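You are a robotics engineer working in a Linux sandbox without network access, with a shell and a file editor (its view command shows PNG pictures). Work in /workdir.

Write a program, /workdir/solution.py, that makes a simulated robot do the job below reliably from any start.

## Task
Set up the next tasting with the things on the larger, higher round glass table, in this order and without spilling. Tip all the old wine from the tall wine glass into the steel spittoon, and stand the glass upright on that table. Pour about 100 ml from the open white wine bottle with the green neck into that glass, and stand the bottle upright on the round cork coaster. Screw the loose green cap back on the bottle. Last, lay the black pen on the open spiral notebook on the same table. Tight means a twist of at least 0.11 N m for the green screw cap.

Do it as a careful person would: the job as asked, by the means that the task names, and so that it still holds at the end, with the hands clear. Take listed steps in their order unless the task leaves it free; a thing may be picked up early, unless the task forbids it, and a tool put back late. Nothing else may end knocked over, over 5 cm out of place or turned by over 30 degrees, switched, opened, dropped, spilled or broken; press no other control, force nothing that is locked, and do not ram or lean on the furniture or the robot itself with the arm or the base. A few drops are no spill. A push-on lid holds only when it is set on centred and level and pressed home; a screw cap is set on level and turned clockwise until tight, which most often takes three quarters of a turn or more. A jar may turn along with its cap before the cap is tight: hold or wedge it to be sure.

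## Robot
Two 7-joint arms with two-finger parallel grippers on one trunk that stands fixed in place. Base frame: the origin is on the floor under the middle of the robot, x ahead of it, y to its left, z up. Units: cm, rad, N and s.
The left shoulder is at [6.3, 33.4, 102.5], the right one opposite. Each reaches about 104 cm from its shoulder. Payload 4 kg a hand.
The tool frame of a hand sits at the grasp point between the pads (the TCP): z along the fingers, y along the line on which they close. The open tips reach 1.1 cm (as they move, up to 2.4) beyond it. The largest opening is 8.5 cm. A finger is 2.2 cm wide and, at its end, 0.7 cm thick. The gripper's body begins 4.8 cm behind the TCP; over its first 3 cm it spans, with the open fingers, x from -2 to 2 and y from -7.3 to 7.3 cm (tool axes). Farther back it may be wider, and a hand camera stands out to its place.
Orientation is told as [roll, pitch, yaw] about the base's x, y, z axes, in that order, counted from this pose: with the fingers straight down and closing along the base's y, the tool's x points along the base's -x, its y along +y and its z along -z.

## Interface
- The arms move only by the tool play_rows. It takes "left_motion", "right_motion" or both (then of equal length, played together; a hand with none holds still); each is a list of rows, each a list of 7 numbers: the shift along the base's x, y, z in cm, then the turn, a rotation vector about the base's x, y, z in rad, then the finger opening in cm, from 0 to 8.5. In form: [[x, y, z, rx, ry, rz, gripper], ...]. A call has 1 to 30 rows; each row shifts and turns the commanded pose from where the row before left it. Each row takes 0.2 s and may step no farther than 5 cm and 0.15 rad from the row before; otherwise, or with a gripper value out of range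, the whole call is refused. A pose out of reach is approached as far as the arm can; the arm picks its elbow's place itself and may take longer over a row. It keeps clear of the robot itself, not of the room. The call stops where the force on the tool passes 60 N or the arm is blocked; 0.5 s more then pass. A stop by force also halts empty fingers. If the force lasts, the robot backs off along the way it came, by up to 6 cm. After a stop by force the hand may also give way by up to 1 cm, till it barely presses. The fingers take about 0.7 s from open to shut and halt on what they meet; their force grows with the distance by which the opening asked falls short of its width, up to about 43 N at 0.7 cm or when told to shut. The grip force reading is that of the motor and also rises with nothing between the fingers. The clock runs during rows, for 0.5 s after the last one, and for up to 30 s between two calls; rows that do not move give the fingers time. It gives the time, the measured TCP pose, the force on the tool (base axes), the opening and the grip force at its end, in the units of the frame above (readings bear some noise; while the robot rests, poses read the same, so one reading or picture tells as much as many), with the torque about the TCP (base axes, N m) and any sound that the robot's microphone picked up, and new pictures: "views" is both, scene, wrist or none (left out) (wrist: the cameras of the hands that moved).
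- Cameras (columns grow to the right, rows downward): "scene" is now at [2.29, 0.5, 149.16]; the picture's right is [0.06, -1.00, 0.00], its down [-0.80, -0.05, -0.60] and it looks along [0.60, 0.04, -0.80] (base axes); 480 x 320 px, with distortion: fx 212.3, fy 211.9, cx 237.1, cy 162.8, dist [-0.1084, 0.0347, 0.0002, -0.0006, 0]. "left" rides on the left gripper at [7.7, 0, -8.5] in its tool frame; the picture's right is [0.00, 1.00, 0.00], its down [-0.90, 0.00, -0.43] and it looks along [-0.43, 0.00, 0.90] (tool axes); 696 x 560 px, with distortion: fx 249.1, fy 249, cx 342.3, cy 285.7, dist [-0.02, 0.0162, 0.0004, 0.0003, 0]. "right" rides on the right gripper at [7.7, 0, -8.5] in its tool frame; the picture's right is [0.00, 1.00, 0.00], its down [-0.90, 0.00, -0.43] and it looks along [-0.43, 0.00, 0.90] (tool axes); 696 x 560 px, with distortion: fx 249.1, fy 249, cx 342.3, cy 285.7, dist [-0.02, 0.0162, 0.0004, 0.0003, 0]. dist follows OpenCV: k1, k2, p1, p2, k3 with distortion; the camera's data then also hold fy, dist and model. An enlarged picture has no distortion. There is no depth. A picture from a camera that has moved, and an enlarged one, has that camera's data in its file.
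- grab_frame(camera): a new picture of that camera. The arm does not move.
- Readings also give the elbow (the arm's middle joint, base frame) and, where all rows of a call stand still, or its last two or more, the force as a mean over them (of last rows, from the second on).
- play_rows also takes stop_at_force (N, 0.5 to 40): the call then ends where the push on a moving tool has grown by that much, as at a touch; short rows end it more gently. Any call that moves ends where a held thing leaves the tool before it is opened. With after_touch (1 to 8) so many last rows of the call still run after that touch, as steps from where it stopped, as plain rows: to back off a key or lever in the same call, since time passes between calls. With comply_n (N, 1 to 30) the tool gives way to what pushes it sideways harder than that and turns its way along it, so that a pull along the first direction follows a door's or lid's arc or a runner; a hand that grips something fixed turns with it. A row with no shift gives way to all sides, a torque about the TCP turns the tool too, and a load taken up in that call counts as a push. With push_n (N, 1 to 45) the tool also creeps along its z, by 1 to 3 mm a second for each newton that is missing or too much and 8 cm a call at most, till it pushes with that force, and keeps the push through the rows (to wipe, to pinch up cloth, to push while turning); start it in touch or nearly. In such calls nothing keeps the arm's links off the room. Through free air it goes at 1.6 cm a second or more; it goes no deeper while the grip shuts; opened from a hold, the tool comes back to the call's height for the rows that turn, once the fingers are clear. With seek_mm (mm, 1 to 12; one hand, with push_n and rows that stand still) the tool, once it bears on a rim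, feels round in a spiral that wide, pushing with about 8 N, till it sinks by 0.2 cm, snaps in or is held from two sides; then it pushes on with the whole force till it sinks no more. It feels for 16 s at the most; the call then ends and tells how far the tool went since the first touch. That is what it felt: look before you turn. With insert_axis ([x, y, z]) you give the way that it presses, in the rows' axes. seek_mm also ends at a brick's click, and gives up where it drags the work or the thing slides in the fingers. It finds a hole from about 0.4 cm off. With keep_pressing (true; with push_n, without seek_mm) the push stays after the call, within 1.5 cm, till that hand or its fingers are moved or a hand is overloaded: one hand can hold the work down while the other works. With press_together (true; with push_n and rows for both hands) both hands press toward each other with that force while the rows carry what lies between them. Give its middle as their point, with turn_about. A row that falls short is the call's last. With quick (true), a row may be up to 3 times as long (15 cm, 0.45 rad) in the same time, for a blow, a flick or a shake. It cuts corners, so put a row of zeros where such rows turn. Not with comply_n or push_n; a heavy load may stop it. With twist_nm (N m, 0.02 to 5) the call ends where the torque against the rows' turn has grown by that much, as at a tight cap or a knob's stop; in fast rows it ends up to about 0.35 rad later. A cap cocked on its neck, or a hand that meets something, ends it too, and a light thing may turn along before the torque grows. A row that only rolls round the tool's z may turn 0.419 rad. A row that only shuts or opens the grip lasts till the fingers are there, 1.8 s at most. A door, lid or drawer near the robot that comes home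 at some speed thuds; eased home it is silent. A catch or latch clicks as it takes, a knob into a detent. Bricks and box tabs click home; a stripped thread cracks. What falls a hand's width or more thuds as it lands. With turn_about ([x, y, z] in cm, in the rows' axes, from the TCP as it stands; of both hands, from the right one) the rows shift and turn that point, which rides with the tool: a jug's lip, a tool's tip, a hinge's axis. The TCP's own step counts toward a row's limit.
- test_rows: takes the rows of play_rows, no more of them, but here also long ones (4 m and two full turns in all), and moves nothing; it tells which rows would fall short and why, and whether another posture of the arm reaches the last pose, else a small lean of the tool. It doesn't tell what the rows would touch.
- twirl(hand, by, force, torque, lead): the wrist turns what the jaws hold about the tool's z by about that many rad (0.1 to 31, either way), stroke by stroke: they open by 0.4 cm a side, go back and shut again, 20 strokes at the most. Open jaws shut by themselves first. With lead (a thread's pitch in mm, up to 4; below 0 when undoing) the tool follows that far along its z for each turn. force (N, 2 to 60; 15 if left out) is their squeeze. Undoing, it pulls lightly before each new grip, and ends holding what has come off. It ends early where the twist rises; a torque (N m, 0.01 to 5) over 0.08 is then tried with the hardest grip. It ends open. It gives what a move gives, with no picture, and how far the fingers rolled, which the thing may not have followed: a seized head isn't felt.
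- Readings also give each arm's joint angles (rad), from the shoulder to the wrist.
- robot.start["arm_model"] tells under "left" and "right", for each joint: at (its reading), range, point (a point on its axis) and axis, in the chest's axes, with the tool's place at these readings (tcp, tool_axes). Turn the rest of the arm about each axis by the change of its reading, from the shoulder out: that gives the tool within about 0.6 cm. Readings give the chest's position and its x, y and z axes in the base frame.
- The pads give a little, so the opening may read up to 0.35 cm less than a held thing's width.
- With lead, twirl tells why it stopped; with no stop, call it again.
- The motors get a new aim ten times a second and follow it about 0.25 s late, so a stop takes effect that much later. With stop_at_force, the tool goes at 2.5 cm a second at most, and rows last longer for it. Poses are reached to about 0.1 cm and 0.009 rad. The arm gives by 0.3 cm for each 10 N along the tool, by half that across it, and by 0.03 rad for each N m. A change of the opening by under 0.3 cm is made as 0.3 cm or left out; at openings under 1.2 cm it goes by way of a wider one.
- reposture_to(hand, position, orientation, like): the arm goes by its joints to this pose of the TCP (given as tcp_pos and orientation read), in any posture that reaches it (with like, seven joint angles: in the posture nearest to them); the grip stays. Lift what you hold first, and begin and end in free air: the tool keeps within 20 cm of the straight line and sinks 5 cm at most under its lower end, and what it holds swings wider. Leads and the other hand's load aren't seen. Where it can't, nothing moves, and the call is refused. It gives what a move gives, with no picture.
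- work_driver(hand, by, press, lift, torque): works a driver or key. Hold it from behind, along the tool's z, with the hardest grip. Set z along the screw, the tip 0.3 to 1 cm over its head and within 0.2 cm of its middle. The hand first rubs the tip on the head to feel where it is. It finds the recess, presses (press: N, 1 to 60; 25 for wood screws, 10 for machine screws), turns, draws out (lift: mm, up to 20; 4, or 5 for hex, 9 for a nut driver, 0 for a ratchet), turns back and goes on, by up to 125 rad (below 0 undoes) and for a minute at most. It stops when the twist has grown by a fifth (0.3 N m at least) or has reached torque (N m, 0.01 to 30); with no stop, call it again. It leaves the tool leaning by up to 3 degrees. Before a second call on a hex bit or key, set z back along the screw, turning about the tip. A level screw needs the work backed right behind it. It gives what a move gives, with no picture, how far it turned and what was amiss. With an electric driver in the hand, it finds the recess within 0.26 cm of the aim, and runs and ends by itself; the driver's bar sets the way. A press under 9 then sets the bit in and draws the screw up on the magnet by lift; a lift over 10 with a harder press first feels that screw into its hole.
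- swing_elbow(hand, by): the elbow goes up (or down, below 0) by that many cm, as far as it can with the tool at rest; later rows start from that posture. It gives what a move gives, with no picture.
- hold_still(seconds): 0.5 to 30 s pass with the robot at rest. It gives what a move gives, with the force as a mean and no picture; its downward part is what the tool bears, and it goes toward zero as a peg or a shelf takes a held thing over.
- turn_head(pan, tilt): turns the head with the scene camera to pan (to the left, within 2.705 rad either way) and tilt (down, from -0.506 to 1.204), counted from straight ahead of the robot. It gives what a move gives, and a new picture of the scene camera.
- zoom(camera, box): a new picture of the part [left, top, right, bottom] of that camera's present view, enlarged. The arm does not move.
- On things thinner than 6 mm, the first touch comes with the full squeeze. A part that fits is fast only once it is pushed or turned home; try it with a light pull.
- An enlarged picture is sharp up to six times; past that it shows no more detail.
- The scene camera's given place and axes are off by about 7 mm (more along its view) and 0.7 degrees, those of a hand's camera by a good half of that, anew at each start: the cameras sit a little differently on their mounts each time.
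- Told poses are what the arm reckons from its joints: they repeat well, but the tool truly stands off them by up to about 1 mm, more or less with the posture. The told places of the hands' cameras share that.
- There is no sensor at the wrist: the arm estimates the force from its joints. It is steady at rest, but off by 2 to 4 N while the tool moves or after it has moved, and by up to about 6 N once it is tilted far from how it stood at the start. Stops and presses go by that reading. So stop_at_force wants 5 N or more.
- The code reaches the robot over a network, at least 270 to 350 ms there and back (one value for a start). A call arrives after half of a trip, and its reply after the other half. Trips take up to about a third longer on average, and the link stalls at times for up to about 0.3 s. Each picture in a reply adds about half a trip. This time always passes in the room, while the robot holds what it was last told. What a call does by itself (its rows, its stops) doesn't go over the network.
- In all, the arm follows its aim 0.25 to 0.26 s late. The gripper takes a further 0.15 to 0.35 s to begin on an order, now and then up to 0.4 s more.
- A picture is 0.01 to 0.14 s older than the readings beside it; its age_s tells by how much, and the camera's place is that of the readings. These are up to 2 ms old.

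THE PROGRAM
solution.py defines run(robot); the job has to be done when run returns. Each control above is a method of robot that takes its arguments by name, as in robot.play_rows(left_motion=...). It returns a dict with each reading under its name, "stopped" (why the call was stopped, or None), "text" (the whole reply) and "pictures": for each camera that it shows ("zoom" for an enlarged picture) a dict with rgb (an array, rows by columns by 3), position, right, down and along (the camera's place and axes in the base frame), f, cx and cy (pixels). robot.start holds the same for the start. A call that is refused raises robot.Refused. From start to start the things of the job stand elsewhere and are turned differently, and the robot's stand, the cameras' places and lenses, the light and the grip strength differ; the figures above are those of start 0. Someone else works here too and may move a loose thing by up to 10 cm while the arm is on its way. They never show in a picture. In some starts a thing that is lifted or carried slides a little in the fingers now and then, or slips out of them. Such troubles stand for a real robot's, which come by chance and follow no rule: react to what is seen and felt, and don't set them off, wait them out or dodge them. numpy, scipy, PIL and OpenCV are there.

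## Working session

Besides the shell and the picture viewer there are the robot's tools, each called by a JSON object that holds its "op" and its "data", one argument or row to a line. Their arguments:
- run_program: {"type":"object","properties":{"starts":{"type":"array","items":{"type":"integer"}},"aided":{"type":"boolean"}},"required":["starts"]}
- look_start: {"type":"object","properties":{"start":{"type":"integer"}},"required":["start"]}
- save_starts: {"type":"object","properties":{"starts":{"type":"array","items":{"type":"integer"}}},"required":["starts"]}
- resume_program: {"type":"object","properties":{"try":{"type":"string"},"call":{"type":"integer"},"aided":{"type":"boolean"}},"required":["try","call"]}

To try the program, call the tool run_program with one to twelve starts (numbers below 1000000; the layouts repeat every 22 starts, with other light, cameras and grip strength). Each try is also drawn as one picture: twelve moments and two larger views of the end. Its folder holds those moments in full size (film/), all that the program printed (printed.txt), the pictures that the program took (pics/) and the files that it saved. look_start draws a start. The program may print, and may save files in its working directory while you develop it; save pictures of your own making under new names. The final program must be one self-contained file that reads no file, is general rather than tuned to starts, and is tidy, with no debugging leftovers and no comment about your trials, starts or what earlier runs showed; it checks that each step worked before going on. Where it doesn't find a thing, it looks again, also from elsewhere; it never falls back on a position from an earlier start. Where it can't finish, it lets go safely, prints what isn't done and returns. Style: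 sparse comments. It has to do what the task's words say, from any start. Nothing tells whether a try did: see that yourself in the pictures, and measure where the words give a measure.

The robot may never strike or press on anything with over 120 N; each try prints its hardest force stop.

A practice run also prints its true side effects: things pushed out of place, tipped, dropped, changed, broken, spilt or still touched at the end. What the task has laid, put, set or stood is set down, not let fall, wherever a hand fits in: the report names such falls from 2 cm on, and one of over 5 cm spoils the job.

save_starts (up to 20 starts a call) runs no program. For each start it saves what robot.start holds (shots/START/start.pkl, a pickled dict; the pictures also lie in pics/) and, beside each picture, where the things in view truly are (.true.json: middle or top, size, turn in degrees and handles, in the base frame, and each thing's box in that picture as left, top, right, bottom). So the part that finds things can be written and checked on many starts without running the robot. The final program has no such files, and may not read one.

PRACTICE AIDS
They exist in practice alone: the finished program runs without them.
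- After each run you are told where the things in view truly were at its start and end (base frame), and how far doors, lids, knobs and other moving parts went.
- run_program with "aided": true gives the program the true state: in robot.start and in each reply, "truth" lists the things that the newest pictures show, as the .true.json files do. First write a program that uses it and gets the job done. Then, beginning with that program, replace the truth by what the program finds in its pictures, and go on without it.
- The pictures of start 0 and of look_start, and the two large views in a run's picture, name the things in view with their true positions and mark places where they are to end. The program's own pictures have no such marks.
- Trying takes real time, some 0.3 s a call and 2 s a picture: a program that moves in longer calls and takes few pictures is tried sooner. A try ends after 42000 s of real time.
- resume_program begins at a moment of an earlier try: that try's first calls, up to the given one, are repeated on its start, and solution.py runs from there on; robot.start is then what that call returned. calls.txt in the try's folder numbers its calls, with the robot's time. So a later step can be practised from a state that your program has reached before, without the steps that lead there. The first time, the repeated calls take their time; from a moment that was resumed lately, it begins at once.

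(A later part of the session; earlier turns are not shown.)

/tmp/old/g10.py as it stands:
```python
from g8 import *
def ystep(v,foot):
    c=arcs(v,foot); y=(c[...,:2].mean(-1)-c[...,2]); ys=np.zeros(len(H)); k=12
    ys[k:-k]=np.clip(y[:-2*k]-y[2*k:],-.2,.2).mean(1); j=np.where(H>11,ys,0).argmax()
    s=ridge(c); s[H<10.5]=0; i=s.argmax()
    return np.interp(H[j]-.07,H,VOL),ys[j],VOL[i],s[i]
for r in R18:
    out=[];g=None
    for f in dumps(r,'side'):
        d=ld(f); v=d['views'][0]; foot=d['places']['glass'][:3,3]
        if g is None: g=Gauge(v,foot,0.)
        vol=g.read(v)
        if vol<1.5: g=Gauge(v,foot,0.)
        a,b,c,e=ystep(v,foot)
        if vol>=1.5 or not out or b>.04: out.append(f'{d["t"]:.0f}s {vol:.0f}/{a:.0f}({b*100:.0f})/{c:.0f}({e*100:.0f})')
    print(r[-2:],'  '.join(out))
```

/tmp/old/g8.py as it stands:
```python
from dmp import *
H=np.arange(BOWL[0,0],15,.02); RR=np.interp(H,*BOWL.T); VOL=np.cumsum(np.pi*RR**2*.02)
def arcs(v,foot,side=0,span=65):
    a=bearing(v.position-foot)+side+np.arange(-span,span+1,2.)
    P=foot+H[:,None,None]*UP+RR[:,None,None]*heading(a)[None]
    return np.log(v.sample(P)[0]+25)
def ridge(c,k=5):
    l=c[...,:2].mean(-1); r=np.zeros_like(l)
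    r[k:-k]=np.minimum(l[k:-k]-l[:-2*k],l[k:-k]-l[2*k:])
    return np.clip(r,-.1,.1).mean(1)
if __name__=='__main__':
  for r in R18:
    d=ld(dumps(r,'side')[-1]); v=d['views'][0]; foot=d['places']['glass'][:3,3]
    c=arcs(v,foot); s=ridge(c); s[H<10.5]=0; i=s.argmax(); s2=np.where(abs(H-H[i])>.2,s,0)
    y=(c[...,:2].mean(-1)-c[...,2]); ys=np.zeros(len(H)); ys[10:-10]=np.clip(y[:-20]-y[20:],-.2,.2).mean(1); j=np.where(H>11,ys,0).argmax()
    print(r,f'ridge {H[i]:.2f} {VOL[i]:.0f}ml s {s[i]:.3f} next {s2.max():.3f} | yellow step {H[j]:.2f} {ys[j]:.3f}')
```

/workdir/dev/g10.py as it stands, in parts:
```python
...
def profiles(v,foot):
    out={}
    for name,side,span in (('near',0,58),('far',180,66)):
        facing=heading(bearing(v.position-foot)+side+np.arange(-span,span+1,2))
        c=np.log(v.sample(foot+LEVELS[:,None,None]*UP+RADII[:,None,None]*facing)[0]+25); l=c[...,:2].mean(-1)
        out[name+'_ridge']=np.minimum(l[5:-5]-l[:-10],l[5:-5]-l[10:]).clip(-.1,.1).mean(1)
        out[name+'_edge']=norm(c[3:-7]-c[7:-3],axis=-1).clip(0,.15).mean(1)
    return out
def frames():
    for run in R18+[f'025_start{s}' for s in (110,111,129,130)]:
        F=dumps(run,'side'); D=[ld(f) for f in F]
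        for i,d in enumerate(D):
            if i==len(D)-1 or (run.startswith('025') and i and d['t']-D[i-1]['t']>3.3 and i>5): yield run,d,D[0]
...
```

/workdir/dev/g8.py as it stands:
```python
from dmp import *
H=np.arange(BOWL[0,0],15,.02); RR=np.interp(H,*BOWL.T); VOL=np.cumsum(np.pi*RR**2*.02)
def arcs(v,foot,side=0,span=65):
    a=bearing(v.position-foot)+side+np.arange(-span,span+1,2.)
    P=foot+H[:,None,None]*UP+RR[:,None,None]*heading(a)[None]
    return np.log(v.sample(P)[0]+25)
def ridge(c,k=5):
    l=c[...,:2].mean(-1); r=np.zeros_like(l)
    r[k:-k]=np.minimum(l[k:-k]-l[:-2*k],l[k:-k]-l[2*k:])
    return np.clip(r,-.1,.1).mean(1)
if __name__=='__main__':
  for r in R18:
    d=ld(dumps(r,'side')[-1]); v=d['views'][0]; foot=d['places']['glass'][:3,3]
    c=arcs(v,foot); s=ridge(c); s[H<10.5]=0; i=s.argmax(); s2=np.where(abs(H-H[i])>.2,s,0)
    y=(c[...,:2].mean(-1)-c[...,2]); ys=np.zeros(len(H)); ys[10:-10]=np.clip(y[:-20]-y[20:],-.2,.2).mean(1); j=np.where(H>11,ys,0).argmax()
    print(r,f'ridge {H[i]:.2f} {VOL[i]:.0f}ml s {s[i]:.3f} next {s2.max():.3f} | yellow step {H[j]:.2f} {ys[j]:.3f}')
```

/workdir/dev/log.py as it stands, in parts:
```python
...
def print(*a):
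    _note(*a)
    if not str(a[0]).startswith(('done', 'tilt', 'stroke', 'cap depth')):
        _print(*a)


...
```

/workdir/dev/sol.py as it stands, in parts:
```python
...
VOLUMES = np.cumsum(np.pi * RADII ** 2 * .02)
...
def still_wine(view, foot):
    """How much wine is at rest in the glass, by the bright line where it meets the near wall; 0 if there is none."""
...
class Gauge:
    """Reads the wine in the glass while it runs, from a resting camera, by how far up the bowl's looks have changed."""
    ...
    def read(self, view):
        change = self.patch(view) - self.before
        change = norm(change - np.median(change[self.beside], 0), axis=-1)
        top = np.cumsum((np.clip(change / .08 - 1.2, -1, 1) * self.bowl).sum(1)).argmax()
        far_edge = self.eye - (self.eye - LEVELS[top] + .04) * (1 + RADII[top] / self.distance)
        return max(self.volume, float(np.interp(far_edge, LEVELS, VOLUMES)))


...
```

```bash
cd /workdir && cat dev/src/70_finish.py; sed -n 38,70p dev/src/20_arm.py
```

```text
    def take_cap(self):
        self.go_above(0)
        self.locate('cap')
        (gap, width), options = GRASPS['cap'], []
        for yaw, slant in product(range(0, 360, 10), (0, -25, 25)):
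            middle = pose(self.scene.spot('cap') + CAP_H / 2 * UP, hanging_hand(yaw) @ turn((0, 1, 0), slant))
            reach = [middle @ pose((CAP_H / 2 - CAP_GRASP - abs(slant) / 60 - back) * UP) for back in (6, 2, 0)]
            lift = [reach[-1], shifted(reach[-1], 3 * UP)]
            options.append(Option([Leg(reach, gap, None, ('cap',)), Leg(lift, width, None, ('cap',))], 10 * abs(slant)))
        self.take(self.left, 'cap', options, HANGING)

    def hover_over_neck(self, height):
        """Brings the left hand over the bottle, with room in the wrist to turn clockwise."""
        arm, options = self.left, []
        if 'bottle' in self.scene.lost:
            self.locate('bottle')
        for yaw in range(0, 360, 15):
            over = pose(self.scene.spot('bottle') + (BOTTLE_H + height) * UP, hanging_hand(yaw))
            options.append(Option([Leg([rolled(over, a) for a in (0, 140, 280)], arm.span, arm.load)]))
        self.planner.begin(arm, options, 'the neck of the bottle', HANGING)

    def set_cap_on(self):
        arm, scene = self.left, self.scene
        if not arm.held:
            self.take_cap()
        if arm.grip[2, 2] > -.98:
            self.put_down(arm, room=7)
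            raise Trouble('the cap had to be moved before it could be taken from straight above')
        self.hover_over_neck(CAP_GRASP + 2)
        above = arm.aim
        for offset in ((0, 0), (.13, 0), (-.13, 0), (0, .13), (0, -.13)):
            self.check_grip(arm)
            if not scene.in_hand(arm, ['left']):
                raise Trouble('the cap cannot be seen in the fingers')
            scene.inspect('bottle', ['left'])
            mouth = scene.spot('bottle') + BOTTLE_H * UP + above[:3, :2] @ offset
            for _ in range(3):
                miss = mouth + .45 * UP - (arm.pose @ arm.grip)[:3, 3]
                if np.hypot(*miss[:2]) > .06 or miss[2] < -.3:
                    arm.move(shifted(arm.aim, miss), step=.8)
            arm.feel(np.arange(.1, 2.1, .1), 12)
            if (arm.pose @ arm.grip)[2, 3] < mouth[2] - .7:
                arm.held = None
                return
            arm.move(pose(at(arm.aim[:2, 3], above[2, 3]), arm.aim[:3, :3]), step=.8)
        raise Trouble('the cap did not go onto the neck')

    def label(self):
        """What the cameras see of the bottle's label: a brightness for each point, NaN where it is hidden."""
        foot, seen = self.scene.spot('bottle'), []
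        for view in self.scene.look(['scene', 'right'], around(foot, BOTTLE_R, foot[2] + 2, foot[2] + 18)):
            facing = heading(bearing(view.position - foot) + np.arange(-55, 56, 3))
            points = foot + BOTTLE_R * facing + np.arange(3, 18, .2)[:, None, None] * UP
            colours, inside = view.sample(points, .15)
            inside &= ~view.hidden(points, self.scene.cylinders(['bottle']))
            seen.append(np.where(inside, np.log(colours + 25).mean(-1), np.nan))
        return np.concatenate(seen)

    def grip_cap(self):
        """Takes hold of the cap that sits on the bottle."""
        arm = self.left
        if arm.gap:
            self.hover_over_neck(CAP_GRASP + 3)
            self.scene.inspect('bottle', CAMERAS)
            arm.move(pose(self.scene.spot('bottle') + (BOTTLE_H + CAP_GRASP - 1.3) * UP, arm.aim[:3, :3]), step=1)
            arm.fingers(0)
        if abs(arm.opening - GRASPS['cap'][1]) > .12:
            raise Trouble('the fingers missed the cap')

    def stroke(self, degrees):
        """Turns the cap clockwise while pressing on it, after a new grip if the wrist needs it. Returns how far."""
        arm = self.left

        def room():
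            return np.degrees(self.link.readings["left joints allow a turn about the tool's z of"][0]) - 8
        if room() < 70:
            arm.fingers(GRASPS['cap'][1] + 1.4)
            height = self.scene.spot('bottle')[2] + BOTTLE_H + CAP_GRASP - 1.2
            level = pose(at(arm.pose[:2, 3], height), hanging_hand(bearing(arm.aim[:3, 0])))
            arm.play([level] + [rolled(level, -a) for a in 200 * eased(200 / 14)])
            arm.fingers(0)
            self.grip_cap()
        degrees = min(degrees, room())
        arm.play([arm.aim] * 3 + [rolled(arm.aim, a) for a in degrees * eased(degrees / 12)], push_n=15)
        return degrees

    def screw_cap(self):
        """Pressed down as it is, the bottle only turns along with the cap at twice the twist that is wanted."""
        arm = self.left
        try:
            self.grip_cap()
            if not self.turned:
                self.turned = self.stroke(260)
            before = self.label()
            while self.turned < 1200:
                self.turned += self.stroke(80)
                after = self.label()
                if likeness(before, after) < .5:
                    return
                before = after
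            raise GiveUp('the cap does not get tight')
        finally:
            arm.fingers(GRASPS['cap'][0])
            arm.move(shifted(arm.aim, 6 * UP), step=2.5)

    @staticmethod
    def pen_grasps():
        """Tool poses in the pen's frame, and what each costs."""
        tip = fingertip(GRASPS['pen'][1])
        for along, side, tilt, lean in product((0, -2, 2, -4, 4), (0, 180), (0, -15, 15, -30, 30), (0, -7, 7)):
            grasp = pose((0, 0, 0), hanging_hand(side) @ turn((0, 1, 0), tilt) @ turn((1, 0, 0), lean))
            corners = carry(grasp, [(x, y, tip) for x in (-1.1, 1.1) for y in (-1.7, 1.7)])
            touch = carry(grasp, (np.sign(tilt) * -.8, 0, tip - .4))
            grasp = shifted(grasp, (along - touch[0], -touch[1], .15 - corners[:, 2].min()))
            yield grasp, along ** 2 / 3 + abs(tilt) / 6 + abs(lean)

    def laying_options(self, grip, skip):
        """Ways to lay the pen on the pad, over the table."""
        scene, options = self.scene, []
        load, fingers = place_balls(grip, shape_balls('pen')), hand_balls(GRASPS['pen'][0])
        for x, y, yaw, roll in product((-4.5, -7, -9.5), (-5, -2.5, 0, 2.5, 5), range(0, 360, 20), (0, -22, 22)):
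            flat = pose((x, y, PAGE_H + .3), turn(UP, yaw))
            ends = carry(flat, [(-PEN_LENGTH / 2, 0, 0), (PEN_LENGTH / 2, 0, 0)])
            margin = min(np.min(-ends[:, 0] - 1.5), np.min(np.array(BOOK_SIZE) / 2 - np.abs(ends[:, :2])))
            place = scene.places['notebook'] @ flat @ pose(PEN_R * UP, turn((1, 0, 0), roll)) @ pose(-PEN_R * UP)
            out, down = apart(place[:3, 3], scene.spot('table')), place @ inv(grip)
            if margin > .8 and out < TABLE_R - 2 and down[0, 2] > -.3:
                down = shifted(down, max(0, TABLE_Z + PAGE_H + .3 - lowest(down, fingers)) * UP)
                legs = [Leg([shifted(down, 5 * UP), down], GRASPS['pen'][0], load, ('notebook', *skip)),
                        Leg([down, down @ pose((0, 0, -BACK_OFF))], GRASPS['pen'][0], None, ('notebook', *skip))]
                cost = 2 * max(0, 2.5 - margin) + max(0, out - 22) + abs(roll) / 4 + np.hypot(x, y) / 2
                options.append(Option(legs, cost))
        return options

    def take_pen(self):
        """Takes the pen with the arm and grasp from which it is best laid on the pad. Returns False if none will do."""
        self.withdraw()
        place, (gap, width) = self.scene.places['pen'], GRASPS['pen']
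        options, skip = [], ('pen', 'notebook') if place[2, 3] > TABLE_Z + .2 else ('pen',)
        for local, cost in self.pen_grasps():
            grasp = place @ local
            reach = [shifted(grasp @ pose((0, 0, -4)), 3 * UP), grasp @ pose((0, 0, -1.5)), grasp]
            legs = [Leg(reach, gap, None, skip), Leg([grasp, shifted(grasp, 3 * UP)], width, None, skip)]
            options.append(Option(legs, cost, inv(local)))
        least, best = np.inf, None
        for arm in (self.right, self.left):
            offers = []
            for option in self.planner.rank(arm, options, 8, HANGING):
                if len(offers) < 3 and option.cost < least:
                    lays = self.planner.rank(arm, self.laying_options(option.tag, ('arm', 'pen')), 2, HANGING)
                    offers += [option._replace(cost=option.cost + lays[1].cost)] if len(lays) == 2 else []
            if offers and min(o.cost for o in offers) < least:
                least, best = min(o.cost for o in offers), (arm, 'pen', offers, HANGING)
        if best:
            self.take(*best)
        return bool(best)

    def from_pen(self, spots, reach):
        """The distances from the spots to points along the pen."""
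        points = carry(self.scene.places['pen'], [(x, 0, 0) for x in np.linspace(-reach, reach, 15)])
        return norm((spots[..., None, :] - points)[..., :2], axis=-1)

    def free_pen(self):
        def cost(spots):
            return self.from_home(spots) + 3 * np.maximum(0, 13 - self.from_pen(spots, 2).max(-1)) ** 2
        self.move_spittoon(cost)

    def pen_on_pad(self):
        x, y, _ = carry(inv(self.scene.places['notebook']), self.scene.spot('pen'))
        return -BOOK_SIZE[0] / 2 + 2 < x < -2 and abs(y) < BOOK_SIZE[1] / 2 - 2

    def lay_pen(self):
        scene = self.scene
        if self.right.held == 'spittoon':
            self.free_pen()
        if not self.holder('pen'):
            self.planner.retreat(self.left)
            self.locate('pen')
            if self.pen_laid and self.pen_on_pad():
                return
            self.pen_laid = False
            pinned = self.from_pen(scene.spot('spittoon'), PEN_LENGTH / 2).min() < SPITTOON_FOOT_R + PEN_R + .2
            if pinned or not self.take_pen():
                self.free_pen()
                self.locate('pen')
                if not self.take_pen():
                    raise Trouble('there is no room to take the pen')
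        arm = self.holder('pen')
        if 'notebook' in scene.lost:
            self.locate('notebook')
        planned = scene.places['notebook']
        down = self.arrive(arm, self.laying_options(arm.grip, ()), 'the notebook', HANGING).legs[0].keys[1]
        scene.inspect('notebook', [arm.name, 'scene'])
        arm.move(scene.places['notebook'] @ inv(planned) @ down, step=1.2)
        self.let_go(arm, TABLE_Z + PAGE_H)
        self.pen_laid = True
        scene.inspect('pen', [arm.name])
        if not self.pen_on_pad():
            raise Trouble('the pen does not lie on the page')
        if arm is self.left:
            self.planner.retreat(arm)

    def withdraw(self):
        for arm in self.arms.values():
            if not arm.held:
                self.planner.retreat(arm)

    def look_over(self):
        """With the hands away, makes sure that what was put in place is still there."""
        self.withdraw()
        self.scene.watch()
        if self.left.held == 'bottle' or not self.bottle_on_coaster():
            self.stand_bottle()
        if self.holder('pen') or not self.pen_on_pad():
            self.lay_pen()
        self.withdraw()

    def leave_off(self):
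        for arm in self.arms.values():
            if arm.held == 'spittoon':
                self.move_spittoon(self.straying)
            elif arm.held:
                self.put_down(arm)

    def steps(self):
        return [(self.survey, 'finding the things'),
                (self.clear_coaster, 'making room on the coaster'),
                (self.empty_glass, 'tipping the old wine into the spittoon'),
                (self.stand_glass, 'standing the glass on the table'),
                (self.pour, 'pouring 100 ml'),
                (self.stand_bottle, 'standing the bottle on the coaster'),
                (self.set_cap_on, 'setting the cap on the bottle'),
                (self.screw_cap, 'screwing the cap tight'),
                (self.lay_pen, 'laying the pen on the notebook'),
                (self.return_spittoon, 'seeing that the spittoon is in its place'),
                (self.look_over, 'looking it all over with the hands away')]

    def attempt(self, step, times=8):
        """Returns what went wrong last, or None once the step has worked."""
        reason = None
        for _ in range(times):
            try:
                for arm in self.arms.values():
                    self.check_grip(arm)
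                    if reason and arm.held in ('bottle', 'glass'):
                        self.scene.in_hand(arm, CAMERAS, 1)
                return step()
            except (Trouble, LookupError, ValueError) as trouble:
                print(f'Setback: {trouble}.')
                reason = trouble
            except GiveUp as trouble:
                return trouble
        return reason


def run(robot):
    job = Tasting(robot)
    steps = job.steps()
    for i, (step, _) in enumerate(steps):
        reason = job.attempt(step)
        if reason:
            print(f'Stopped because {reason}. Not done: {"; ".join(words for _, words in steps[i:])}.')
            if 'table' in job.scene.places and (job.attempt(job.leave_off, 2) or job.attempt(job.withdraw, 1)):
                print('The hands could not be brought clear.')
            return
    print(f'The tasting is set up, with about {job.poured:.0f} ml in the glass.')
        self.linkage = Linkage(start['arm_model'][name], chest)
        self.aim, self.gap = self.pose, OPEN
        self.held, self.grip, self.width, self.burden = None, None, 0., 0.

    def reading(self, key):
        return np.array(self.link.readings[f'{self.name}_{key}'])

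    @property
    def pose(self):
        axes = Rotation.from_euler('xyz', self.reading('orientation')).as_matrix()
        return pose(self.reading('tcp_pos'), axes @ TOOL_ZERO)

    @property
    def joints(self):
        return self.reading('joint angles')

    @property
    def rest(self):
        return LEVEL if self.joints[5] < 0 else HANGING

    @property
    def opening(self):
        return float(self.reading('finger_gap'))

    @property
    def weight(self):
        return -float(self.reading('contact_force')[2])

    @property
    def span(self):
        return self.width if self.held else self.gap

    @property
```

```bash
cd /workdir && cat dev/src/40_scene.py dev/src/30_view.py
```

```text
class Scene:
    """Where the things stand, as the cameras last showed."""

    def __init__(self, cameras):
        self.cameras, self.places, self.lost, self.table_colours = cameras, {}, set(), {}

    def spot(self, name):
        return self.places[name][:3, 3]

    def cylinders(self, skip=(), names=('bottle', 'spittoon', 'glass')):
        return np.array([(*carry(place, (low + high) / 2 * UP)[:2], r, place[2, 3] + low, place[2, 3] + high)
                         for name, place in self.places.items() if name in names and name not in skip
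                         for r, low, high in SHAPES[name]]).reshape(-1, 5)

    def flat_cylinders(self, skip=()):
        """The table, then the low things on it."""
        rows = [(*self.spot('table')[:2], TABLE_R, TABLE_Z - 3, TABLE_Z), *self.cylinders(skip, ('cap', 'coaster'))]
        patches = {'pen': ([(x, 0, 0) for x in np.linspace(-6.3, 6.3, 12)], .8, 2 * PEN_R),
                   'notebook': ([(x, y, 0) for x in np.linspace(-13, 13, 8) for y in np.linspace(-8, 8, 5)], 2.9, 1.2)}
        for name, (points, r, height) in patches.items():
            if name in self.places and name not in skip:
                rows += [(x, y, r, TABLE_Z, z + height) for x, y, z in carry(self.places[name], points)]
        return np.array(rows)

    def room(self):
        return np.vstack([STAND, np.add(FURNITURE, (*self.spot('table')[:2], 0, 0, 0))])

    def underlay(self, spot):
        """The thickness of the coaster or the notebook, if one of them lies at that spot."""
        if 'coaster' in self.places and apart(spot, self.spot('coaster')) < COASTER_R:
            return COASTER_H
        if 'notebook' in self.places:
            x, y, _ = carry(inv(self.places['notebook']), spot)
            if abs(x) < BOOK_SIZE[0] / 2 and abs(y) < BOOK_SIZE[1] / 2:
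                return PAGE_H if x < 0 else COVER_H
        return 0.

    def expose(self, view):
        """Notes what colour the bare table has in a view."""
        chart = Chart(self.spot('table'), TABLE_R, TABLE_Z, 1)
        points = chart.points[chart.radius < TABLE_R - 2]
        points = points[to_cylinders(np.pad(points, ((0, 0), (0, 1)))[:, None], self.flat_cylinders()[1:]) > .5]
        colours, inside = view.sample(points[None])
        colours = colours[inside & ~view.hidden(points, self.cylinders())]
        colours = colours[colours[:, 1] > 1.08 * colours[:, 0]]
        if len(colours) > 15:
            self.table_colours[view.camera] = np.median(colours[colours.sum(1) >= np.percentile(colours.sum(1), 25)], 0)
        view.table_colour = self.table_colours.get(view.camera, TABLE_COLOUR)
        return view

    def find_table(self, views):
        chart = Chart((57, 0), 55, TABLE_Z, .7)
        self.places['table'] = chart.peaks([chart.circle(views, TABLE_R, (), .2)])[0]
        self.fit(['table'], [self.expose(view) for view in views], (3, 1.5))

    def candidates(self, name, views):
        """The places on the table that look most like the thing."""
        table, tall = self.spot('table'), self.cylinders([name])
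        height = {'bottle': np.mean(SLEEVE), 'spittoon': SPITTOON_H, 'cap': 1.2}.get(name, .6)
        half, overhang = (TABLE_R + 16, 3) if name == 'notebook' else (TABLE_R + 5, -1)
        chart = Chart(table, half, TABLE_Z + height, .25 if name in ('pen', 'glass') else .4)
        beyond = 99. * (chart.radius > TABLE_R + overhang)
        if name == 'glass':
            rings = ((.15, FOOT_R), (12.5, 4.2), (GLASS_H, RIM_R))
            score = sum(Chart(table, half, TABLE_Z + z, chart.cell).circle(views, r, tall, .02) for z, r in rings)
            for x, y, r, _, _ in tall:
                beyond[chart.distance(x, y) < r + 2.5] = 99
            return chart.peaks([score - beyond], count=4)
        if name == 'notebook':
            yaws = np.arange(0, 180, 5)
            return chart.peaks(self.notebook_scores(chart, views, yaws) - beyond, yaws, 1)
        if name == 'pen':
            yaws = np.arange(0, 180, 4)
            return chart.peaks(self.pen_scores(chart, views, yaws) - beyond, yaws)
        mark, radius = {'bottle': (green, NECK_R), 'spittoon': (black, 5.9), 'coaster': (orange, COASTER_R),
                        'cap': (green, CAP_R)}[name]
        return chart.peaks([chart.disc(chart.evidence(views, mark, tall)[0], radius, 2) - beyond])

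    def notebook_scores(self, chart, views, yaws):
        found = (chart.evidence(views, mark, self.cylinders()) for mark in (bright, lambda t: -t.mean(-1) * 4))
        (pages, spine), scores = (votes / (count + .5) for votes, count in found), []
        for yaw in yaws:
            x, y = np.abs(chart.stencil(22, yaw))
            edge = np.maximum(x - BOOK_SIZE[0] / 2, y - BOOK_SIZE[1] / 2)
            scores.append(chart.blob(pages, edge < 0, edge < 2.5)
                          + chart.blob(spine, (x < .5) & (edge < 0), (x < 3) & (edge < 0)) / 3)
        return np.array(scores)

    def pen_scores(self, chart, views, yaws):
        votes, count = chart.evidence(views, thin, self.cylinders())
        usable = chart.radius < TABLE_R - .3
        for x, y, r, _, _ in self.cylinders((), ('cap', 'coaster')):
            usable &= chart.distance(x, y) > r + .5
        if 'notebook' in self.places:
            x, y, _ = np.abs(carry(inv(self.places['notebook']), chart.points)).transpose(2, 0, 1)
            edge = np.maximum(x - BOOK_SIZE[0] / 2, y - BOOK_SIZE[1] / 2)
            usable = usable & (edge > 1.2) | (edge < -.6) & (x > 1.3)
        votes, scores = votes / (count + .5), []
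        votes = np.where(usable, np.maximum(votes, votes / 2), -.1)
        for yaw in yaws:
            x, y = np.abs(chart.stencil(9, yaw))
            bar, flanks = (x < 6) & (y < .4), (x < 6) & (y > .9) & (y < 1.6)
            scores.append(chart.mean(votes, bar) - chart.mean(np.maximum(votes, 0), flanks))
        return np.array(scores)

    def sightings(self, name, views, reach):
        return [Sighting(view, name, self.places[name], reach, self.cylinders([name])) for view in views]

    def fit(self, names, views, reaches=(.6, .35, .3), calibrate=False):
        priors = {name: (self.places[name], FREEDOM.get(name, (3, 3, 0, 0, 0, 0))) for name in names}
        for reach in reaches:
            sightings = [s for name in names for s in self.sightings(name, views, reach)]
            if calibrate:
                adjust(sightings + self.cameras.fingers(.25), self.places, priors, self.cameras.mounts)
            else:
                adjust(sightings, self.places, priors)

    def settle(self, name, views, reach=1.5):
        """Slides a thing onto the edges near its place, and returns its support there."""
        for view in views:
            view.drift[:] = 0
        if name in ('pen', 'notebook', 'spittoon'):
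            self.fit([name], views, (reach, reach))
        else:
            shifts = Chart((0, 0), reach, 0, .1).points.reshape(-1, 3)
            score = sum(s.agreement(shifts) for s in self.sightings(name, views, 1.5 * reach))
            self.places[name] = shifted(self.places[name], shifts[np.argmax(score - .3 * norm(shifts, axis=1))])
        self.fit([name], views, (.7, .4, .3))
        return self.support(name, views)

    def support(self, name, views):
        """The share of a thing's outline that shows as edges, and how many of its points are in view."""
        hits = []
        for s in self.sightings(name, views, .8):
            offsets, found = s.edges()
            hits += list(found & (abs(offsets) < max(2 * EDGE_ERROR.get(name, .07), s.pixel)))
        return float(np.mean(hits)) if hits else 0., len(hits)

    def find(self, name, views):
        """Searches the whole table for a thing; if that fails its old place is kept."""
        old, rated = self.places.get(name), []
        rival = 0 if old is None else self.support(name, views)[0] + .08 * (name not in self.lost)
        for place in self.candidates(name, views):
            rise = self.underlay(place[:3, 3]) if name in ('bottle', 'glass', 'cap', 'pen') else 0
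            self.places[name] = shifted(place, rise * UP)
            share, count = self.settle(name, views)
            if share >= SUPPORT[name] and count >= 10 and (share > rival or apart(self.spot(name), old[:2, 3]) < 2):
                rated.append((share, self.places[name]))
        del self.places[name]
        if rated or old is not None:
            self.places[name] = max(rated[:1 if name != 'glass' else None], key=lambda r: r[0])[1] if rated else old
        if rated and name == 'notebook' and self.ink(views) < 0:
            self.places[name] = rolled(self.places[name], 180)
        (self.lost.discard if rated else self.lost.add)(name)
        return bool(rated)

    def confirm(self, name, views, unless_within=0.):
        """Whether the views show a thing at about its place, which is then made exact; None if they cannot tell."""
        old = self.places[name]
        share, count = self.settle(name, views, 1.2)
        seen = share >= SUPPORT[name] and count >= 10
        if not seen or norm(self.spot(name) - old[:3, 3]) < unless_within:
            self.places[name] = old
        return seen or (False if count >= 20 else None)

    def look(self, cameras, points, subject=None):
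        views = (self.cameras.look(camera, points, subject) for camera in cameras)
        return [self.expose(view) for view in views if view]

    def overview(self):
        return self.look(CAMERAS, around(self.spot('table'), TABLE_R + 2, TABLE_Z, TABLE_Z + SPITTOON_H))

    def close_up(self, name, cameras, margin=2.5):
        """Enlarged views of a thing, from those cameras that have some of it in sight."""
        place, views = self.places[name], []
        for camera in cameras:
            parts = outline(name, carry(inv(place), self.cameras.eye(camera)))
            points = carry(place, np.vstack([part[1] for part in parts]))
            if self.cameras.in_sight(camera, points, self.cylinders([name]), name).sum() >= 10:
                padded = np.vstack([points + margin * s * e for s in (-1, 1) for e in np.eye(3)])
                views += self.look([camera], padded, name)
        return views

    def watch(self):
        """Looks whether anything has been moved, finds it anew, and returns the names of such things."""
        views, before = self.overview(), {name: self.spot(name) for name in SUPPORT if name in self.places}
        for name in before:
            seen = self.confirm(name, views, .6)
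            if (seen is False or name in self.lost) and not self.find(name, views) and seen:
                self.lost.discard(name)
        return [name for name, spot in before.items() if apart(spot, self.spot(name)) > 2]

    def inspect(self, name, cameras):
        """Takes a thing's exact place from close by."""
        views = self.close_up(name, cameras)
        if not (views and self.confirm(name, views)):
            self.lost.add(name)
            raise Trouble(f'the {name} is not where it was')
        return views

    def in_hand(self, arm, cameras=CAMERAS, unless_within=0.):
        """Measures how the held thing sits in the fingers. Returns whether it was seen."""
        name, expected = arm.held, arm.pose @ arm.grip
        self.places[name], (freedom, slides, pivots), rated = expected, PLAY[name], []
        views = self.close_up(name, cameras, 2.5 - min(slides) / 2)
        for slide, pivot in product(slides, pivots):
            for view in views:
                view.drift[:] = 0
            self.places[name] = guess = arm.pose @ pose((0, 0, 0), turn((0, 1, 0), pivot)) @ arm.grip @ pose(slide * UP)
            for reach in (2, 1.5, .8, .4, .3) if views else ():
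                adjust(self.sightings(name, views, reach), self.places, {name: (guess, freedom)}, frame=arm.pose)
            share, count = self.support(name, views)
            rated.append((share * (count >= 8) - .08 * bool(slide or pivot), self.places.pop(name)))
        share, place = max(rated, key=lambda r: r[0])
        if share >= SUPPORT[name] and norm((place - expected)[:3, 3]) > unless_within:
            arm.grip = inv(arm.pose) @ place
        return share >= SUPPORT[name]

    def ink(self, views):
        """How much more blue writing the notebook has on its +x half: the cover's inside has some, the pad none."""
        x, y = np.mgrid[-14:14:.1, -9.5:9.5:.1]
        points, ink = carry(self.places['notebook'], np.stack([x, y, 0 * x + PAGE_H], -1)), 0
        for view in views:
            colours, inside = view.sample(points)
            tint = view.tint(colours)
            blue = tint[..., 2] - tint[..., :2].mean(-1)
            seen = inside & ~view.hidden(points, self.cylinders()) & (abs(x) > 1.5)
            if seen.any():
                ink += (np.sign(x) * np.clip(blue - np.median(blue[seen]) - .08, 0, .1))[seen].sum()
        return ink
# ---------------------------------------------------------------- pictures

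def hidden(eye, points, balls, cylinders):
    """Which points one of the balls or cylinders hides from the eye."""
    rays = (points.reshape(-1, 3) - eye).astype(np.float32)
    length = norm(rays, axis=1)
    covered = np.zeros(len(rays), bool)
    offsets, size = balls[:, :3] - eye, balls[:, 3] + .25
    distance = norm(offsets, axis=1)
    for offset, d, r in zip(offsets.astype(np.float32), distance, size):
        if d > r + .5:
            covered |= (rays @ offset > length * np.sqrt(d * d - r * r)) & (length > d - r)
    rise = np.where(np.abs(rays[:, 2]) < 1e-4, 1e-4, rays[:, 2])
    flat = (rays[:, :2] ** 2).sum(1) + 1e-6
    for x, y, r, bottom, top in cylinders:
        offset = (np.array([x, y]) - eye[:2]).astype(np.float32)
        ends = (bottom - eye[2]) / rise, (top - eye[2]) / rise
        enter, leave = np.maximum(np.minimum(*ends), 0), np.minimum(np.maximum(*ends), 1)
        t = np.clip(rays[:, :2] @ offset / flat, enter, leave)
        covered |= (enter < leave) & (((rays[:, :2] * t[:, None] - offset) ** 2).sum(1) < (r + .3) ** 2)
    return covered.reshape(points.shape[:-1])


class View:
    """A picture with its camera. `mount` is that camera's error and `drift` this view's: shifts and turns."""

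    def __init__(self, picture, camera, mount, blockers):
        self.camera, self.mount, self.drift, self.blockers = camera, mount, np.zeros(6), blockers
        self.rgb = picture['rgb'].astype(np.float32)
        self.told_position = np.array(picture['position'], float)
        self.told_axes = Rotation.from_matrix([picture['right'], picture['down'], picture['along']]).as_matrix()
        self.focal = np.array([picture['f'], picture.get('fy', picture['f'])])
        self.centre = np.array([picture['cx'], picture['cy']])
        self.dist = np.array(picture.get('dist', np.zeros(5)))
        self.table_colour = TABLE_COLOUR
        self.blurred = {}

    @property
    def position(self):
        return self.told_position + (self.mount + self.drift)[:3] @ self.told_axes

    def project(self, points):
        local = (points - self.position) @ self.told_axes.T @ spun((self.mount + self.drift)[3:])
        xy = np.clip(local[..., :2] / np.maximum(local[..., 2:], 1e-3), -3, 3)
        if self.dist.any():
            x, y = xy[..., 0], xy[..., 1]
            (k1, k2, p1, p2, _), r = self.dist, x * x + y * y
            xy = xy * (1 + k1 * r + k2 * r * r)[..., None]
            xy += np.stack([2 * p1 * x * y + p2 * (r + 2 * x * x), p1 * (r + 2 * y * y) + 2 * p2 * x * y], -1)
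        return xy * self.focal + self.centre

    def pixel_size(self, point):
        return float(norm(point - self.position) / self.focal[0])

    def sample(self, points, blur=0.):
        """The colours at a two-dimensional array of points, blurred over so many cm, and which are in the picture."""
        sigma = round(max(.6, blur / self.pixel_size(points.reshape(-1, 3).mean(0))), 1)
        if sigma not in self.blurred:
            self.blurred[sigma] = cv2.GaussianBlur(self.rgb, (0, 0), sigma)
        uv = self.project(points).astype(np.float32)
        inside = ((uv > 1) & (uv < np.array(self.rgb.shape[1::-1]) - 2)).all(-1)
        return cv2.remap(self.blurred[sigma], uv, None, cv2.INTER_LINEAR, borderMode=cv2.BORDER_REPLICATE), inside

    def tint(self, colours):
        """Log colours relative to the table top's."""
        return np.log(colours + 12) - np.log(self.table_colour + 12)

    def hidden(self, points, cylinders=()):
        return hidden(self.position, points, self.blockers, cylinders)


class Cameras:
    def __init__(self, link, arms):
        self.link, self.arms = link, arms
        self.mounts = {name: np.zeros(6) for name in CAMERAS}
        self.wide = {name: self.view(link.robot.start['pictures'][name], name) for name in self.mounts}
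        self.start_poses = {name: arm.pose for name, arm in arms.items()}
        self.own = {name: View(link.robot.start['pictures'][name], name, self.mounts[name], np.zeros((0, 4)))
                    for name in HANDS}

    def fingers(self, reach):
        """Each hand's open fingers as its own camera saw them at the start."""
        return [Sighting(self.own[name], 'fingers', self.start_poses[name], reach, ()) for name in HANDS]

    def find_fingers(self):
        """Shifts the hands' cameras to where the pale side of each finger lies between darker parts."""
        shifts = np.mgrid[-12:13, -12:13, -20:21].reshape(3, -1).T * .08
        pairs = [((4.55, z), (4.33, z)) for z in (-2.5, -1.5, -.5, .3)] + [((4.8, z), (5.1, z)) for z in (-2.5, -1.2)]
        pairs += [((y, -2.5), (y, -2.95)) for y in (4.55, 4.7, 4.85)]
        points = np.array([(1.1, side * y, z) for pair in pairs for side in (-1, 1) for y, z in pair])
        for name, view in self.own.items():
            tool = self.start_poses[name]
            light = np.log(view.sample(carry(tool, points + shifts[:, None]))[0].mean(-1) + 12)
            contrast = np.minimum(light[:, ::2] - light[:, 1::2], .3).sum(1) - .1 * norm(shifts, axis=1) ** 2
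            self.mounts[name][:3] = -view.told_axes @ tool[:3, :3] @ shifts[contrast.argmax()]

    def view(self, picture, camera, subject=None):
        return View(picture, camera, self.mounts[camera], np.vstack([arm.balls(subject) for arm in self.arms.values()]))

    def on_tool(self, camera):
        """The pose of a hand's camera in its tool frame."""
        view = self.wide[camera]
        return inv(self.start_poses[camera]) @ pose(view.told_position, view.told_axes.T)

    def motion(self, camera):
        """How a camera has moved since the start."""
        return self.arms[camera].pose @ inv(self.start_poses[camera]) if camera in HANDS else np.eye(4)

    def eye(self, camera):
        return carry(self.motion(camera), self.wide[camera].position)

    def in_sight(self, camera, points, cylinders, subject=None):
        wide = self.wide[camera]
        uv = wide.project(carry(inv(self.motion(camera)), points))
        blockers = np.vstack([arm.balls(subject) for arm in self.arms.values()])
        return ((uv > 0) & (uv < wide.rgb.shape[1::-1])).all(1) & ~hidden(self.eye(camera), points, blockers, cylinders)

    def look(self, camera, points, subject=None):
        """A picture enlarged on the points, or None if they are outside the camera's field."""
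        wide, points = self.wide[camera], carry(inv(self.motion(camera)), points)
        size = np.array(wide.rgb.shape[1::-1])
        uv = wide.project(points)
        low, high = np.clip(uv.min(0), 0, size), np.clip(uv.max(0), 0, size)
        if (high - low).min() < 3:
            return None
        half = size / 2 * np.clip(((high - low) / size).max(), 1 / 6, 1)
        middle = np.clip((low + high) / 2, half, size - half)
        box = [int(round(v)) for v in (*(middle - half), *(middle + half))]
        if half[0] > .42 * size[0]:
            return self.view(self.link('grab_frame', camera=camera)['pictures'][camera], camera, subject)
        return self.view(self.link('zoom', camera=camera, box=box)['pictures']['zoom'], camera, subject)


def around(xy, radius, bottom, top):
    """Points on a cylinder, to aim a camera at."""
    rim = radius * heading(np.arange(0, 360, 30))
    return np.vstack([at(xy, bottom) + rim, at(xy, top) + rim])
```

```bash
cd /workdir && cat dev/g10.py dev/g9.py dev/dmp.py dev/log.py; ls runs/025_start110 | head -50; ls runs/025_start110/pics | wc -l; cat runs/025_start110/printed.txt | head -40
```

```text
from dmp import *
import re
def profiles(v,foot):
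    out={}
    for name,side,span in (('near',0,58),('far',180,66)):
        facing=heading(bearing(v.position-foot)+side+np.arange(-span,span+1,2))
        c=np.log(v.sample(foot+LEVELS[:,None,None]*UP+RADII[:,None,None]*facing)[0]+25); l=c[...,:2].mean(-1)
        out[name+'_ridge']=np.minimum(l[5:-5]-l[:-10],l[5:-5]-l[10:]).clip(-.1,.1).mean(1)
        out[name+'_edge']=norm(c[3:-7]-c[7:-3],axis=-1).clip(0,.15).mean(1)
    return out
def frames():
    for run in R18+[f'025_start{s}' for s in (110,111,129,130)]:
        F=dumps(run,'side'); D=[ld(f) for f in F]
        for i,d in enumerate(D):
            if i==len(D)-1 or (run.startswith('025') and i and d['t']-D[i-1]['t']>3.3 and i>5): yield run,d,D[0]
if __name__=='__main__':
    ims=[];lab=[]
    for run,d,d0 in frames():
        v=d['views'][0]; foot=d['places']['glass'][:3,3]; P=profiles(v,foot); P0=profiles(d0['views'][0],foot); Vv=VOLUMES[5:-5]
        im=np.full((200,400,3),255,np.uint8)
        for k,col in (('near_ridge',(255,0,0)),('near_edge',(0,150,0)),('far_edge',(0,0,255))):
            cv2.polylines(im,[np.column_stack([Vv*2.5,160-P[k]*1100]).astype(np.int32)],False,col)
        for x in (50,100,150): cv2.line(im,(int(x*2.5),170),(int(x*2.5),200),(0,0,0))
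        cv2.line(im,(0,160),(400,160),(150,150,150)); cv2.putText(im,f'{run[4:]} {d["t"]:.0f} {still_wine(v,foot):.0f}',(3,14),0,.5,(0,0,0))
        ims.append(im)
    sheet(ims,5)
from dmp import *
ims=[];lab=[]
for s in (110,111,129,130):
    F=dumps(f'025_start{s}','side')
    for f in F[-7:]:
        d=ld(f); v=d['views'][0]; foot=d['places']['glass'][:3,3]
        im,h=rect(v,foot,9,17,5.2,.035); im=im.copy()
        D=apart(v.position,foot); e=v.position[2]-66
        for vol in (50,80,100,120):
            L=np.interp(vol,VOLUMES,LEVELS); r=np.interp(L,LEVELS,RADII); z=e-(e-L)*D/(D-r); y=int((17-z)/.035)
            cv2.line(im,(140,y),(156,y),(255,0,0) if vol==100 else (0,255,255),1)
        ims.append(im); lab.append(f'{s} t{d["t"]:.1f} {still_wine(v,foot):.0f}')
sheet(ims,7,labels=lab)
from data import *
import glob,pickle
def ld(f):
    d=pickle.load(open(f,'rb')); V=[]
    for p in d['views']:
        v=View.__new__(View); v.__dict__.update(p); v.rgb=v.rgb.astype(np.float32); v.__dict__.setdefault('drift',np.zeros(6)); V.append(v)
    d['views']=V; return d
def dumps(run,tag): return sorted(glob.glob(f'/workdir/runs/{run}/dump_*_{tag}.pkl'))
def rect(v,foot,z0=8,z1=17,w=5.5,k=.03):
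    h,a=np.arange(z1,z0,-k),np.arange(-w,w,k)
    P=foot+h[:,None,None]*UP+a[:,None]*heading(bearing(foot-v.position)-90)
    return v.sample(P)[0].astype(np.uint8),h
R18=[f'018_start{s}' for s in (75,76,79,86,85,73,67,74)]
import time as _time
_log = open('log.txt', 'w')
_call = Link.__call__
_n = [0, _time.time()]


def _logged(self, control, **arguments):
    t0 = _time.time()
    reply = _call(self, control, **arguments)
    _n[0] += 1
    line = f'{_n[0]} {control} cpu {t0 - _n[1]:.1f} wall {_time.time() - t0:.1f} t {self.now():.1f} '
    _n[1] = _time.time()
    for hand in HANDS:
        rows = arguments.get(hand + '_motion')
        if control != 'test_rows' and (rows or arguments.get('hand') == hand):
            line += f'{hand} rows {len(rows or ())} ' + ' '.join(
                f'{k} {np.round(reply[hand + "_" + key], 2).tolist()}' for k, key in
                (('p', 'tcp_pos'), ('o', 'orientation'), ('f', 'contact_force'), ('m', 'torque'), ('g', 'finger_gap'), ('q', 'joint angles'))).replace(', ', ',')
    line += ' ' + str({k: v for k, v in arguments.items() if k not in ('left_motion', 'right_motion', 'position', 'orientation', 'like')})
    if reply.get('stopped'):
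        line += ' STOP ' + reply['stopped']
    line += ''.join(f' {k}={v}' for k, v in reply.items() if 'sound' in k or 'heard' in k)
    _log.write(line + '\n')
    _log.flush()
    return reply


Link.__call__ = _logged
_truth = {}
_NAMES = {'wine glass': 'glass', 'steel spittoon': 'spittoon'}


def _note(*a):
    _log.write('# ' + ' '.join(map(str, a)) + '\n')
    _log.flush()


def _with_truth(self, control, **arguments):
    reply = _logged(self, control, **arguments)
    t = reply.get('truth')
    for thing in (t.get('things', []) if isinstance(t, dict) else t or []):
        for key, name in (('screw cap', 'cap'), ('wine glass', 'glass'), ('spittoon', 'spittoon'), ('pen', 'pen'), ('coaster', 'coaster'), ('wine bottle', 'bottle')):
            if key in thing['name'].replace('open', ''):
                _truth[name] = thing
    return reply


Link.__call__ = _with_truth
_inspect, _watch, _begin, _in_hand, _print = Scene.inspect, Scene.watch, Planner.begin, Scene.in_hand, print


def _error(scene, name):
    if name in _truth and name in scene.places:
        middle = carry(scene.places[name], {'spittoon': SPITTOON_H / 2}.get(name, 0) * UP)
        return np.round(middle[:2] - _truth[name]['centre'][:2], 2).tolist()


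def _inspect2(self, name, *a, **k):
    old = self.spot(name)
    try:
        views = _inspect(self, name, *a, **k)
    except Trouble:
        _note('inspect', name, 'FAILED', old.round(2).tolist())
        raise
    _note('inspect', name, 'moved', (self.spot(name) - old).round(2).tolist(), 'support', np.round(self.support(name, views), 2).tolist(), 'err', _error(self, name))
    return views


def _watch2(self, *a):
    old = {n: self.spot(n) for n in self.places}
    views = _watch(self)
    _note('watch', {n: (self.spot(n) - old[n])[:2].round(1).tolist() for n in old if n in self.places and apart(self.spot(n), old[n]) > .3}, 'lost', self.lost,
          'err', {n: _error(self, n) for n in _truth if n in self.places} if _truth else '')
    return views


def _begin2(self, arm, options, what, *a):
    option = _begin(self, arm, options, what, *a)
    _note('begin', arm.name, what, round(option.cost))
    return option


def _in_hand2(self, arm, *a):
    old = arm.pose @ arm.grip
    seen = _in_hand(self, arm, *a)
    if arm.held in _truth:
        _note('held err', np.round((arm.pose @ arm.grip)[:2, 3] - _truth[arm.held]['centre'][:2], 2).tolist())
    _note('in_hand', arm.held, seen, [d.round(3).tolist() for d in difference(old, arm.pose @ arm.grip)])
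    return seen


def print(*a):
    _note(*a)
    if not str(a[0]).startswith(('done', 'tilt', 'stroke', 'cap depth')):
        _print(*a)


Scene.inspect, Scene.watch, Planner.begin, Scene.in_hand = _inspect2, _watch2, _begin2, _in_hand2
import pickle as _pickle
_dumps = [0]


def _dump(scene, tag, views, **more):
    _dumps[0] += 1
    plain = [dict(v.__dict__, rgb=v.rgb.astype(np.uint8), blurred={}, mount=v.mount.copy(), drift=v.drift.copy()) for v in views]
    _pickle.dump(dict(views=plain, places=dict(scene.places), **more), open(f'dump_{_dumps[0]:03d}_{tag}.pkl', 'wb'))


_close_up, _side_view = Scene.close_up, Tasting.side_view


def _close_up2(self, name, *a):
    views = _close_up(self, name, *a)
    if name in ('glass', 'bottle'):
        _dump(self, name, views)
    return views


def _side_view2(self, drift):
    view = _side_view(self, drift)
    _dump(self.scene, 'side', [view], t=self.link.now())
    return view


Scene.close_up, Tasting.side_view = _close_up2, _side_view2

_attempt, _read, _still, _likeness = Tasting.attempt, Gauge.read, still_wine, likeness


def _attempt2(self, step, *a):
    reason = _attempt(self, step, *a)
    _note('done', step.__name__, self.link.now(), reason or '')
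    return reason


def _told(name, function):
    def wrapped(*a):
        value = function(*a)
        _note(name, round(float(value), 2))
        return value
    return wrapped


Tasting.attempt, Gauge.read, still_wine, likeness = _attempt2, _told('gauge', _read), _told('still', _still), _told('like', _likeness)
calls.txt
dump_001_glass.pkl
dump_002_glass.pkl
dump_003_glass.pkl
dump_004_glass.pkl
dump_005_bottle.pkl
dump_006_glass.pkl
dump_007_bottle.pkl
dump_008_side.pkl
dump_009_side.pkl
dump_010_side.pkl
dump_011_side.pkl
dump_012_side.pkl
dump_013_side.pkl
dump_014_side.pkl
dump_015_side.pkl
dump_016_side.pkl
dump_017_side.pkl
dump_018_side.pkl
dump_019_side.pkl
dump_020_side.pkl
dump_021_side.pkl
dump_022_side.pkl
dump_023_side.pkl
dump_024_side.pkl
dump_025_bottle.pkl
dump_026_bottle.pkl
film
film.png
log.txt
pics
printed.txt
solution.py
234
The tasting is set up, with about 92 ml in the glass.
```

```bash
cd /workdir/dev && grep -h -E "^# (gauge|still)" ../runs/025_start110/log.txt | tr '\n' ' '; echo; for s in 111 129 130; do grep -h -E "^# (gauge|still)" ../runs/025_start$s/log.txt | tr '\n' ' '; echo; done; cat > g11.py <<'E'
from g10 import *
for run,d,d0 in frames():
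    v=d['views'][0]; foot=d['places']['glass'][:3,3]; P=profiles(v,foot); Vv=VOLUMES[5:-5]
    g=Gauge(d0['views'][0],foot,0.).read(v)
    win=(Vv>g-20)&(Vv<g+8)
    r=P['near_ridge']
    print(run,'gauge %.0f still %.0f'%(g,still_wine(v,foot)),'win ridge %.0f (%.3f)'%(Vv[win][r[win].argmax()],r[win].max()),
      'ridge+edges %.0f'%Vv[win][(r+P['near_edge']+P['far_edge'])[win].argmax()],'near edge %.0f'%Vv[win][P['near_edge'][win].argmax()],'far edge %.0f'%Vv[win][P['far_edge'][win].argmax()])
E
python3 g11.py
```

```text
# still 0.0 # gauge 0.0 # gauge 0.0 # gauge 0.0 # gauge 0.0 # gauge 0.0 # gauge 0.0 # gauge 0.0 # gauge 0.0 # gauge 0.0 # gauge 0.9 # gauge 39.44 # still 0.0 # gauge 39.44 # gauge 41.44 # gauge 59.07 # gauge 74.94 # still 0.0 # gauge 91.66 
# still 0.0 # gauge 0.0 # gauge 0.0 # gauge 0.0 # gauge 0.0 # gauge 0.0 # gauge 0.0 # gauge 0.0 # gauge 0.0 # gauge 0.16 # gauge 7.02 # gauge 30.85 # gauge 24.35 # gauge 51.68 # gauge 55.13 # gauge 78.23 # still 82.44 # gauge 97.61 # still 106.35 
# still 0.0 # gauge 0.0 # gauge 0.0 # gauge 0.0 # gauge 0.0 # gauge 0.0 # gauge 0.0 # gauge 0.0 # gauge 0.0 # gauge 51.11 # still 0.0 # gauge 13.07 # gauge 28.57 # gauge 32.01 # gauge 31.13 # gauge 53.32 # gauge 73.85 # still 72.79 # gauge 90.57 # still 88.94 # gauge 101.03 # still 96.54 
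# still 0.0 # gauge 0.0 # gauge 0.0 # gauge 0.0 # gauge 0.0 # gauge 0.0 # gauge 0.0 # gauge 0.0 # gauge 0.0 # gauge 0.0 # gauge 0.08 # gauge 0.52 # gauge 23.11 # gauge 28.62 # gauge 34.73 # gauge 67.26 # still 92.2 
018_start75 gauge 206 still 101 win ridge 187 (-0.024) ridge+edges 201 near edge 198 far edge 201
018_start76 gauge 89 still 91 win ridge 91 (0.095) ridge+edges 91 near edge 94 far edge 90
018_start79 gauge 205 still 82 win ridge 191 (-0.020) ridge+edges 201 near edge 198 far edge 201
018_start86 gauge 90 still 98 win ridge 98 (0.068) ridge+edges 97 near edge 94 far edge 94
018_start85 gauge 204 still 103 win ridge 200 (-0.019) ridge+edges 201 near edge 185 far edge 201
018_start73 gauge 86 still 89 win ridge 89 (0.098) ridge+edges 90 near edge 85 far edge 90
018_start67 gauge 90 still 93 win ridge 93 (0.041) ridge+edges 93 near edge 93 far edge 94
018_start74 gauge 85 still 93 win ridge 92 (0.040) ridge+edges 92 near edge 91 far edge 90
025_start110 gauge 39 still 0 win ridge 46 (-0.024) ridge+edges 34 near edge 34 far edge 30
025_start110 gauge 89 still 0 win ridge 92 (-0.004) ridge+edges 79 near edge 81 far edge 76
025_start111 gauge 81 still 82 win ridge 82 (0.076) ridge+edges 82 near edge 86 far edge 77
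025_start111 gauge 103 still 106 win ridge 106 (0.045) ridge+edges 107 near edge 110 far edge 107
025_start129 gauge 12 still 0 win ridge 1 (-0.010) ridge+edges 0 near edge 0 far edge 0
025_start129 gauge 75 still 73 win ridge 73 (0.097) ridge+edges 75 near edge 75 far edge 76
025_start129 gauge 94 still 89 win ridge 89 (0.061) ridge+edges 91 near edge 87 far edge 94
025_start129 gauge 100 still 97 win ridge 97 (0.077) ridge+edges 98 near edge 99 far edge 101
025_start130 gauge 89 still 92 win ridge 92 (0.065) ridge+edges 92 near edge 97 far edge 92
```

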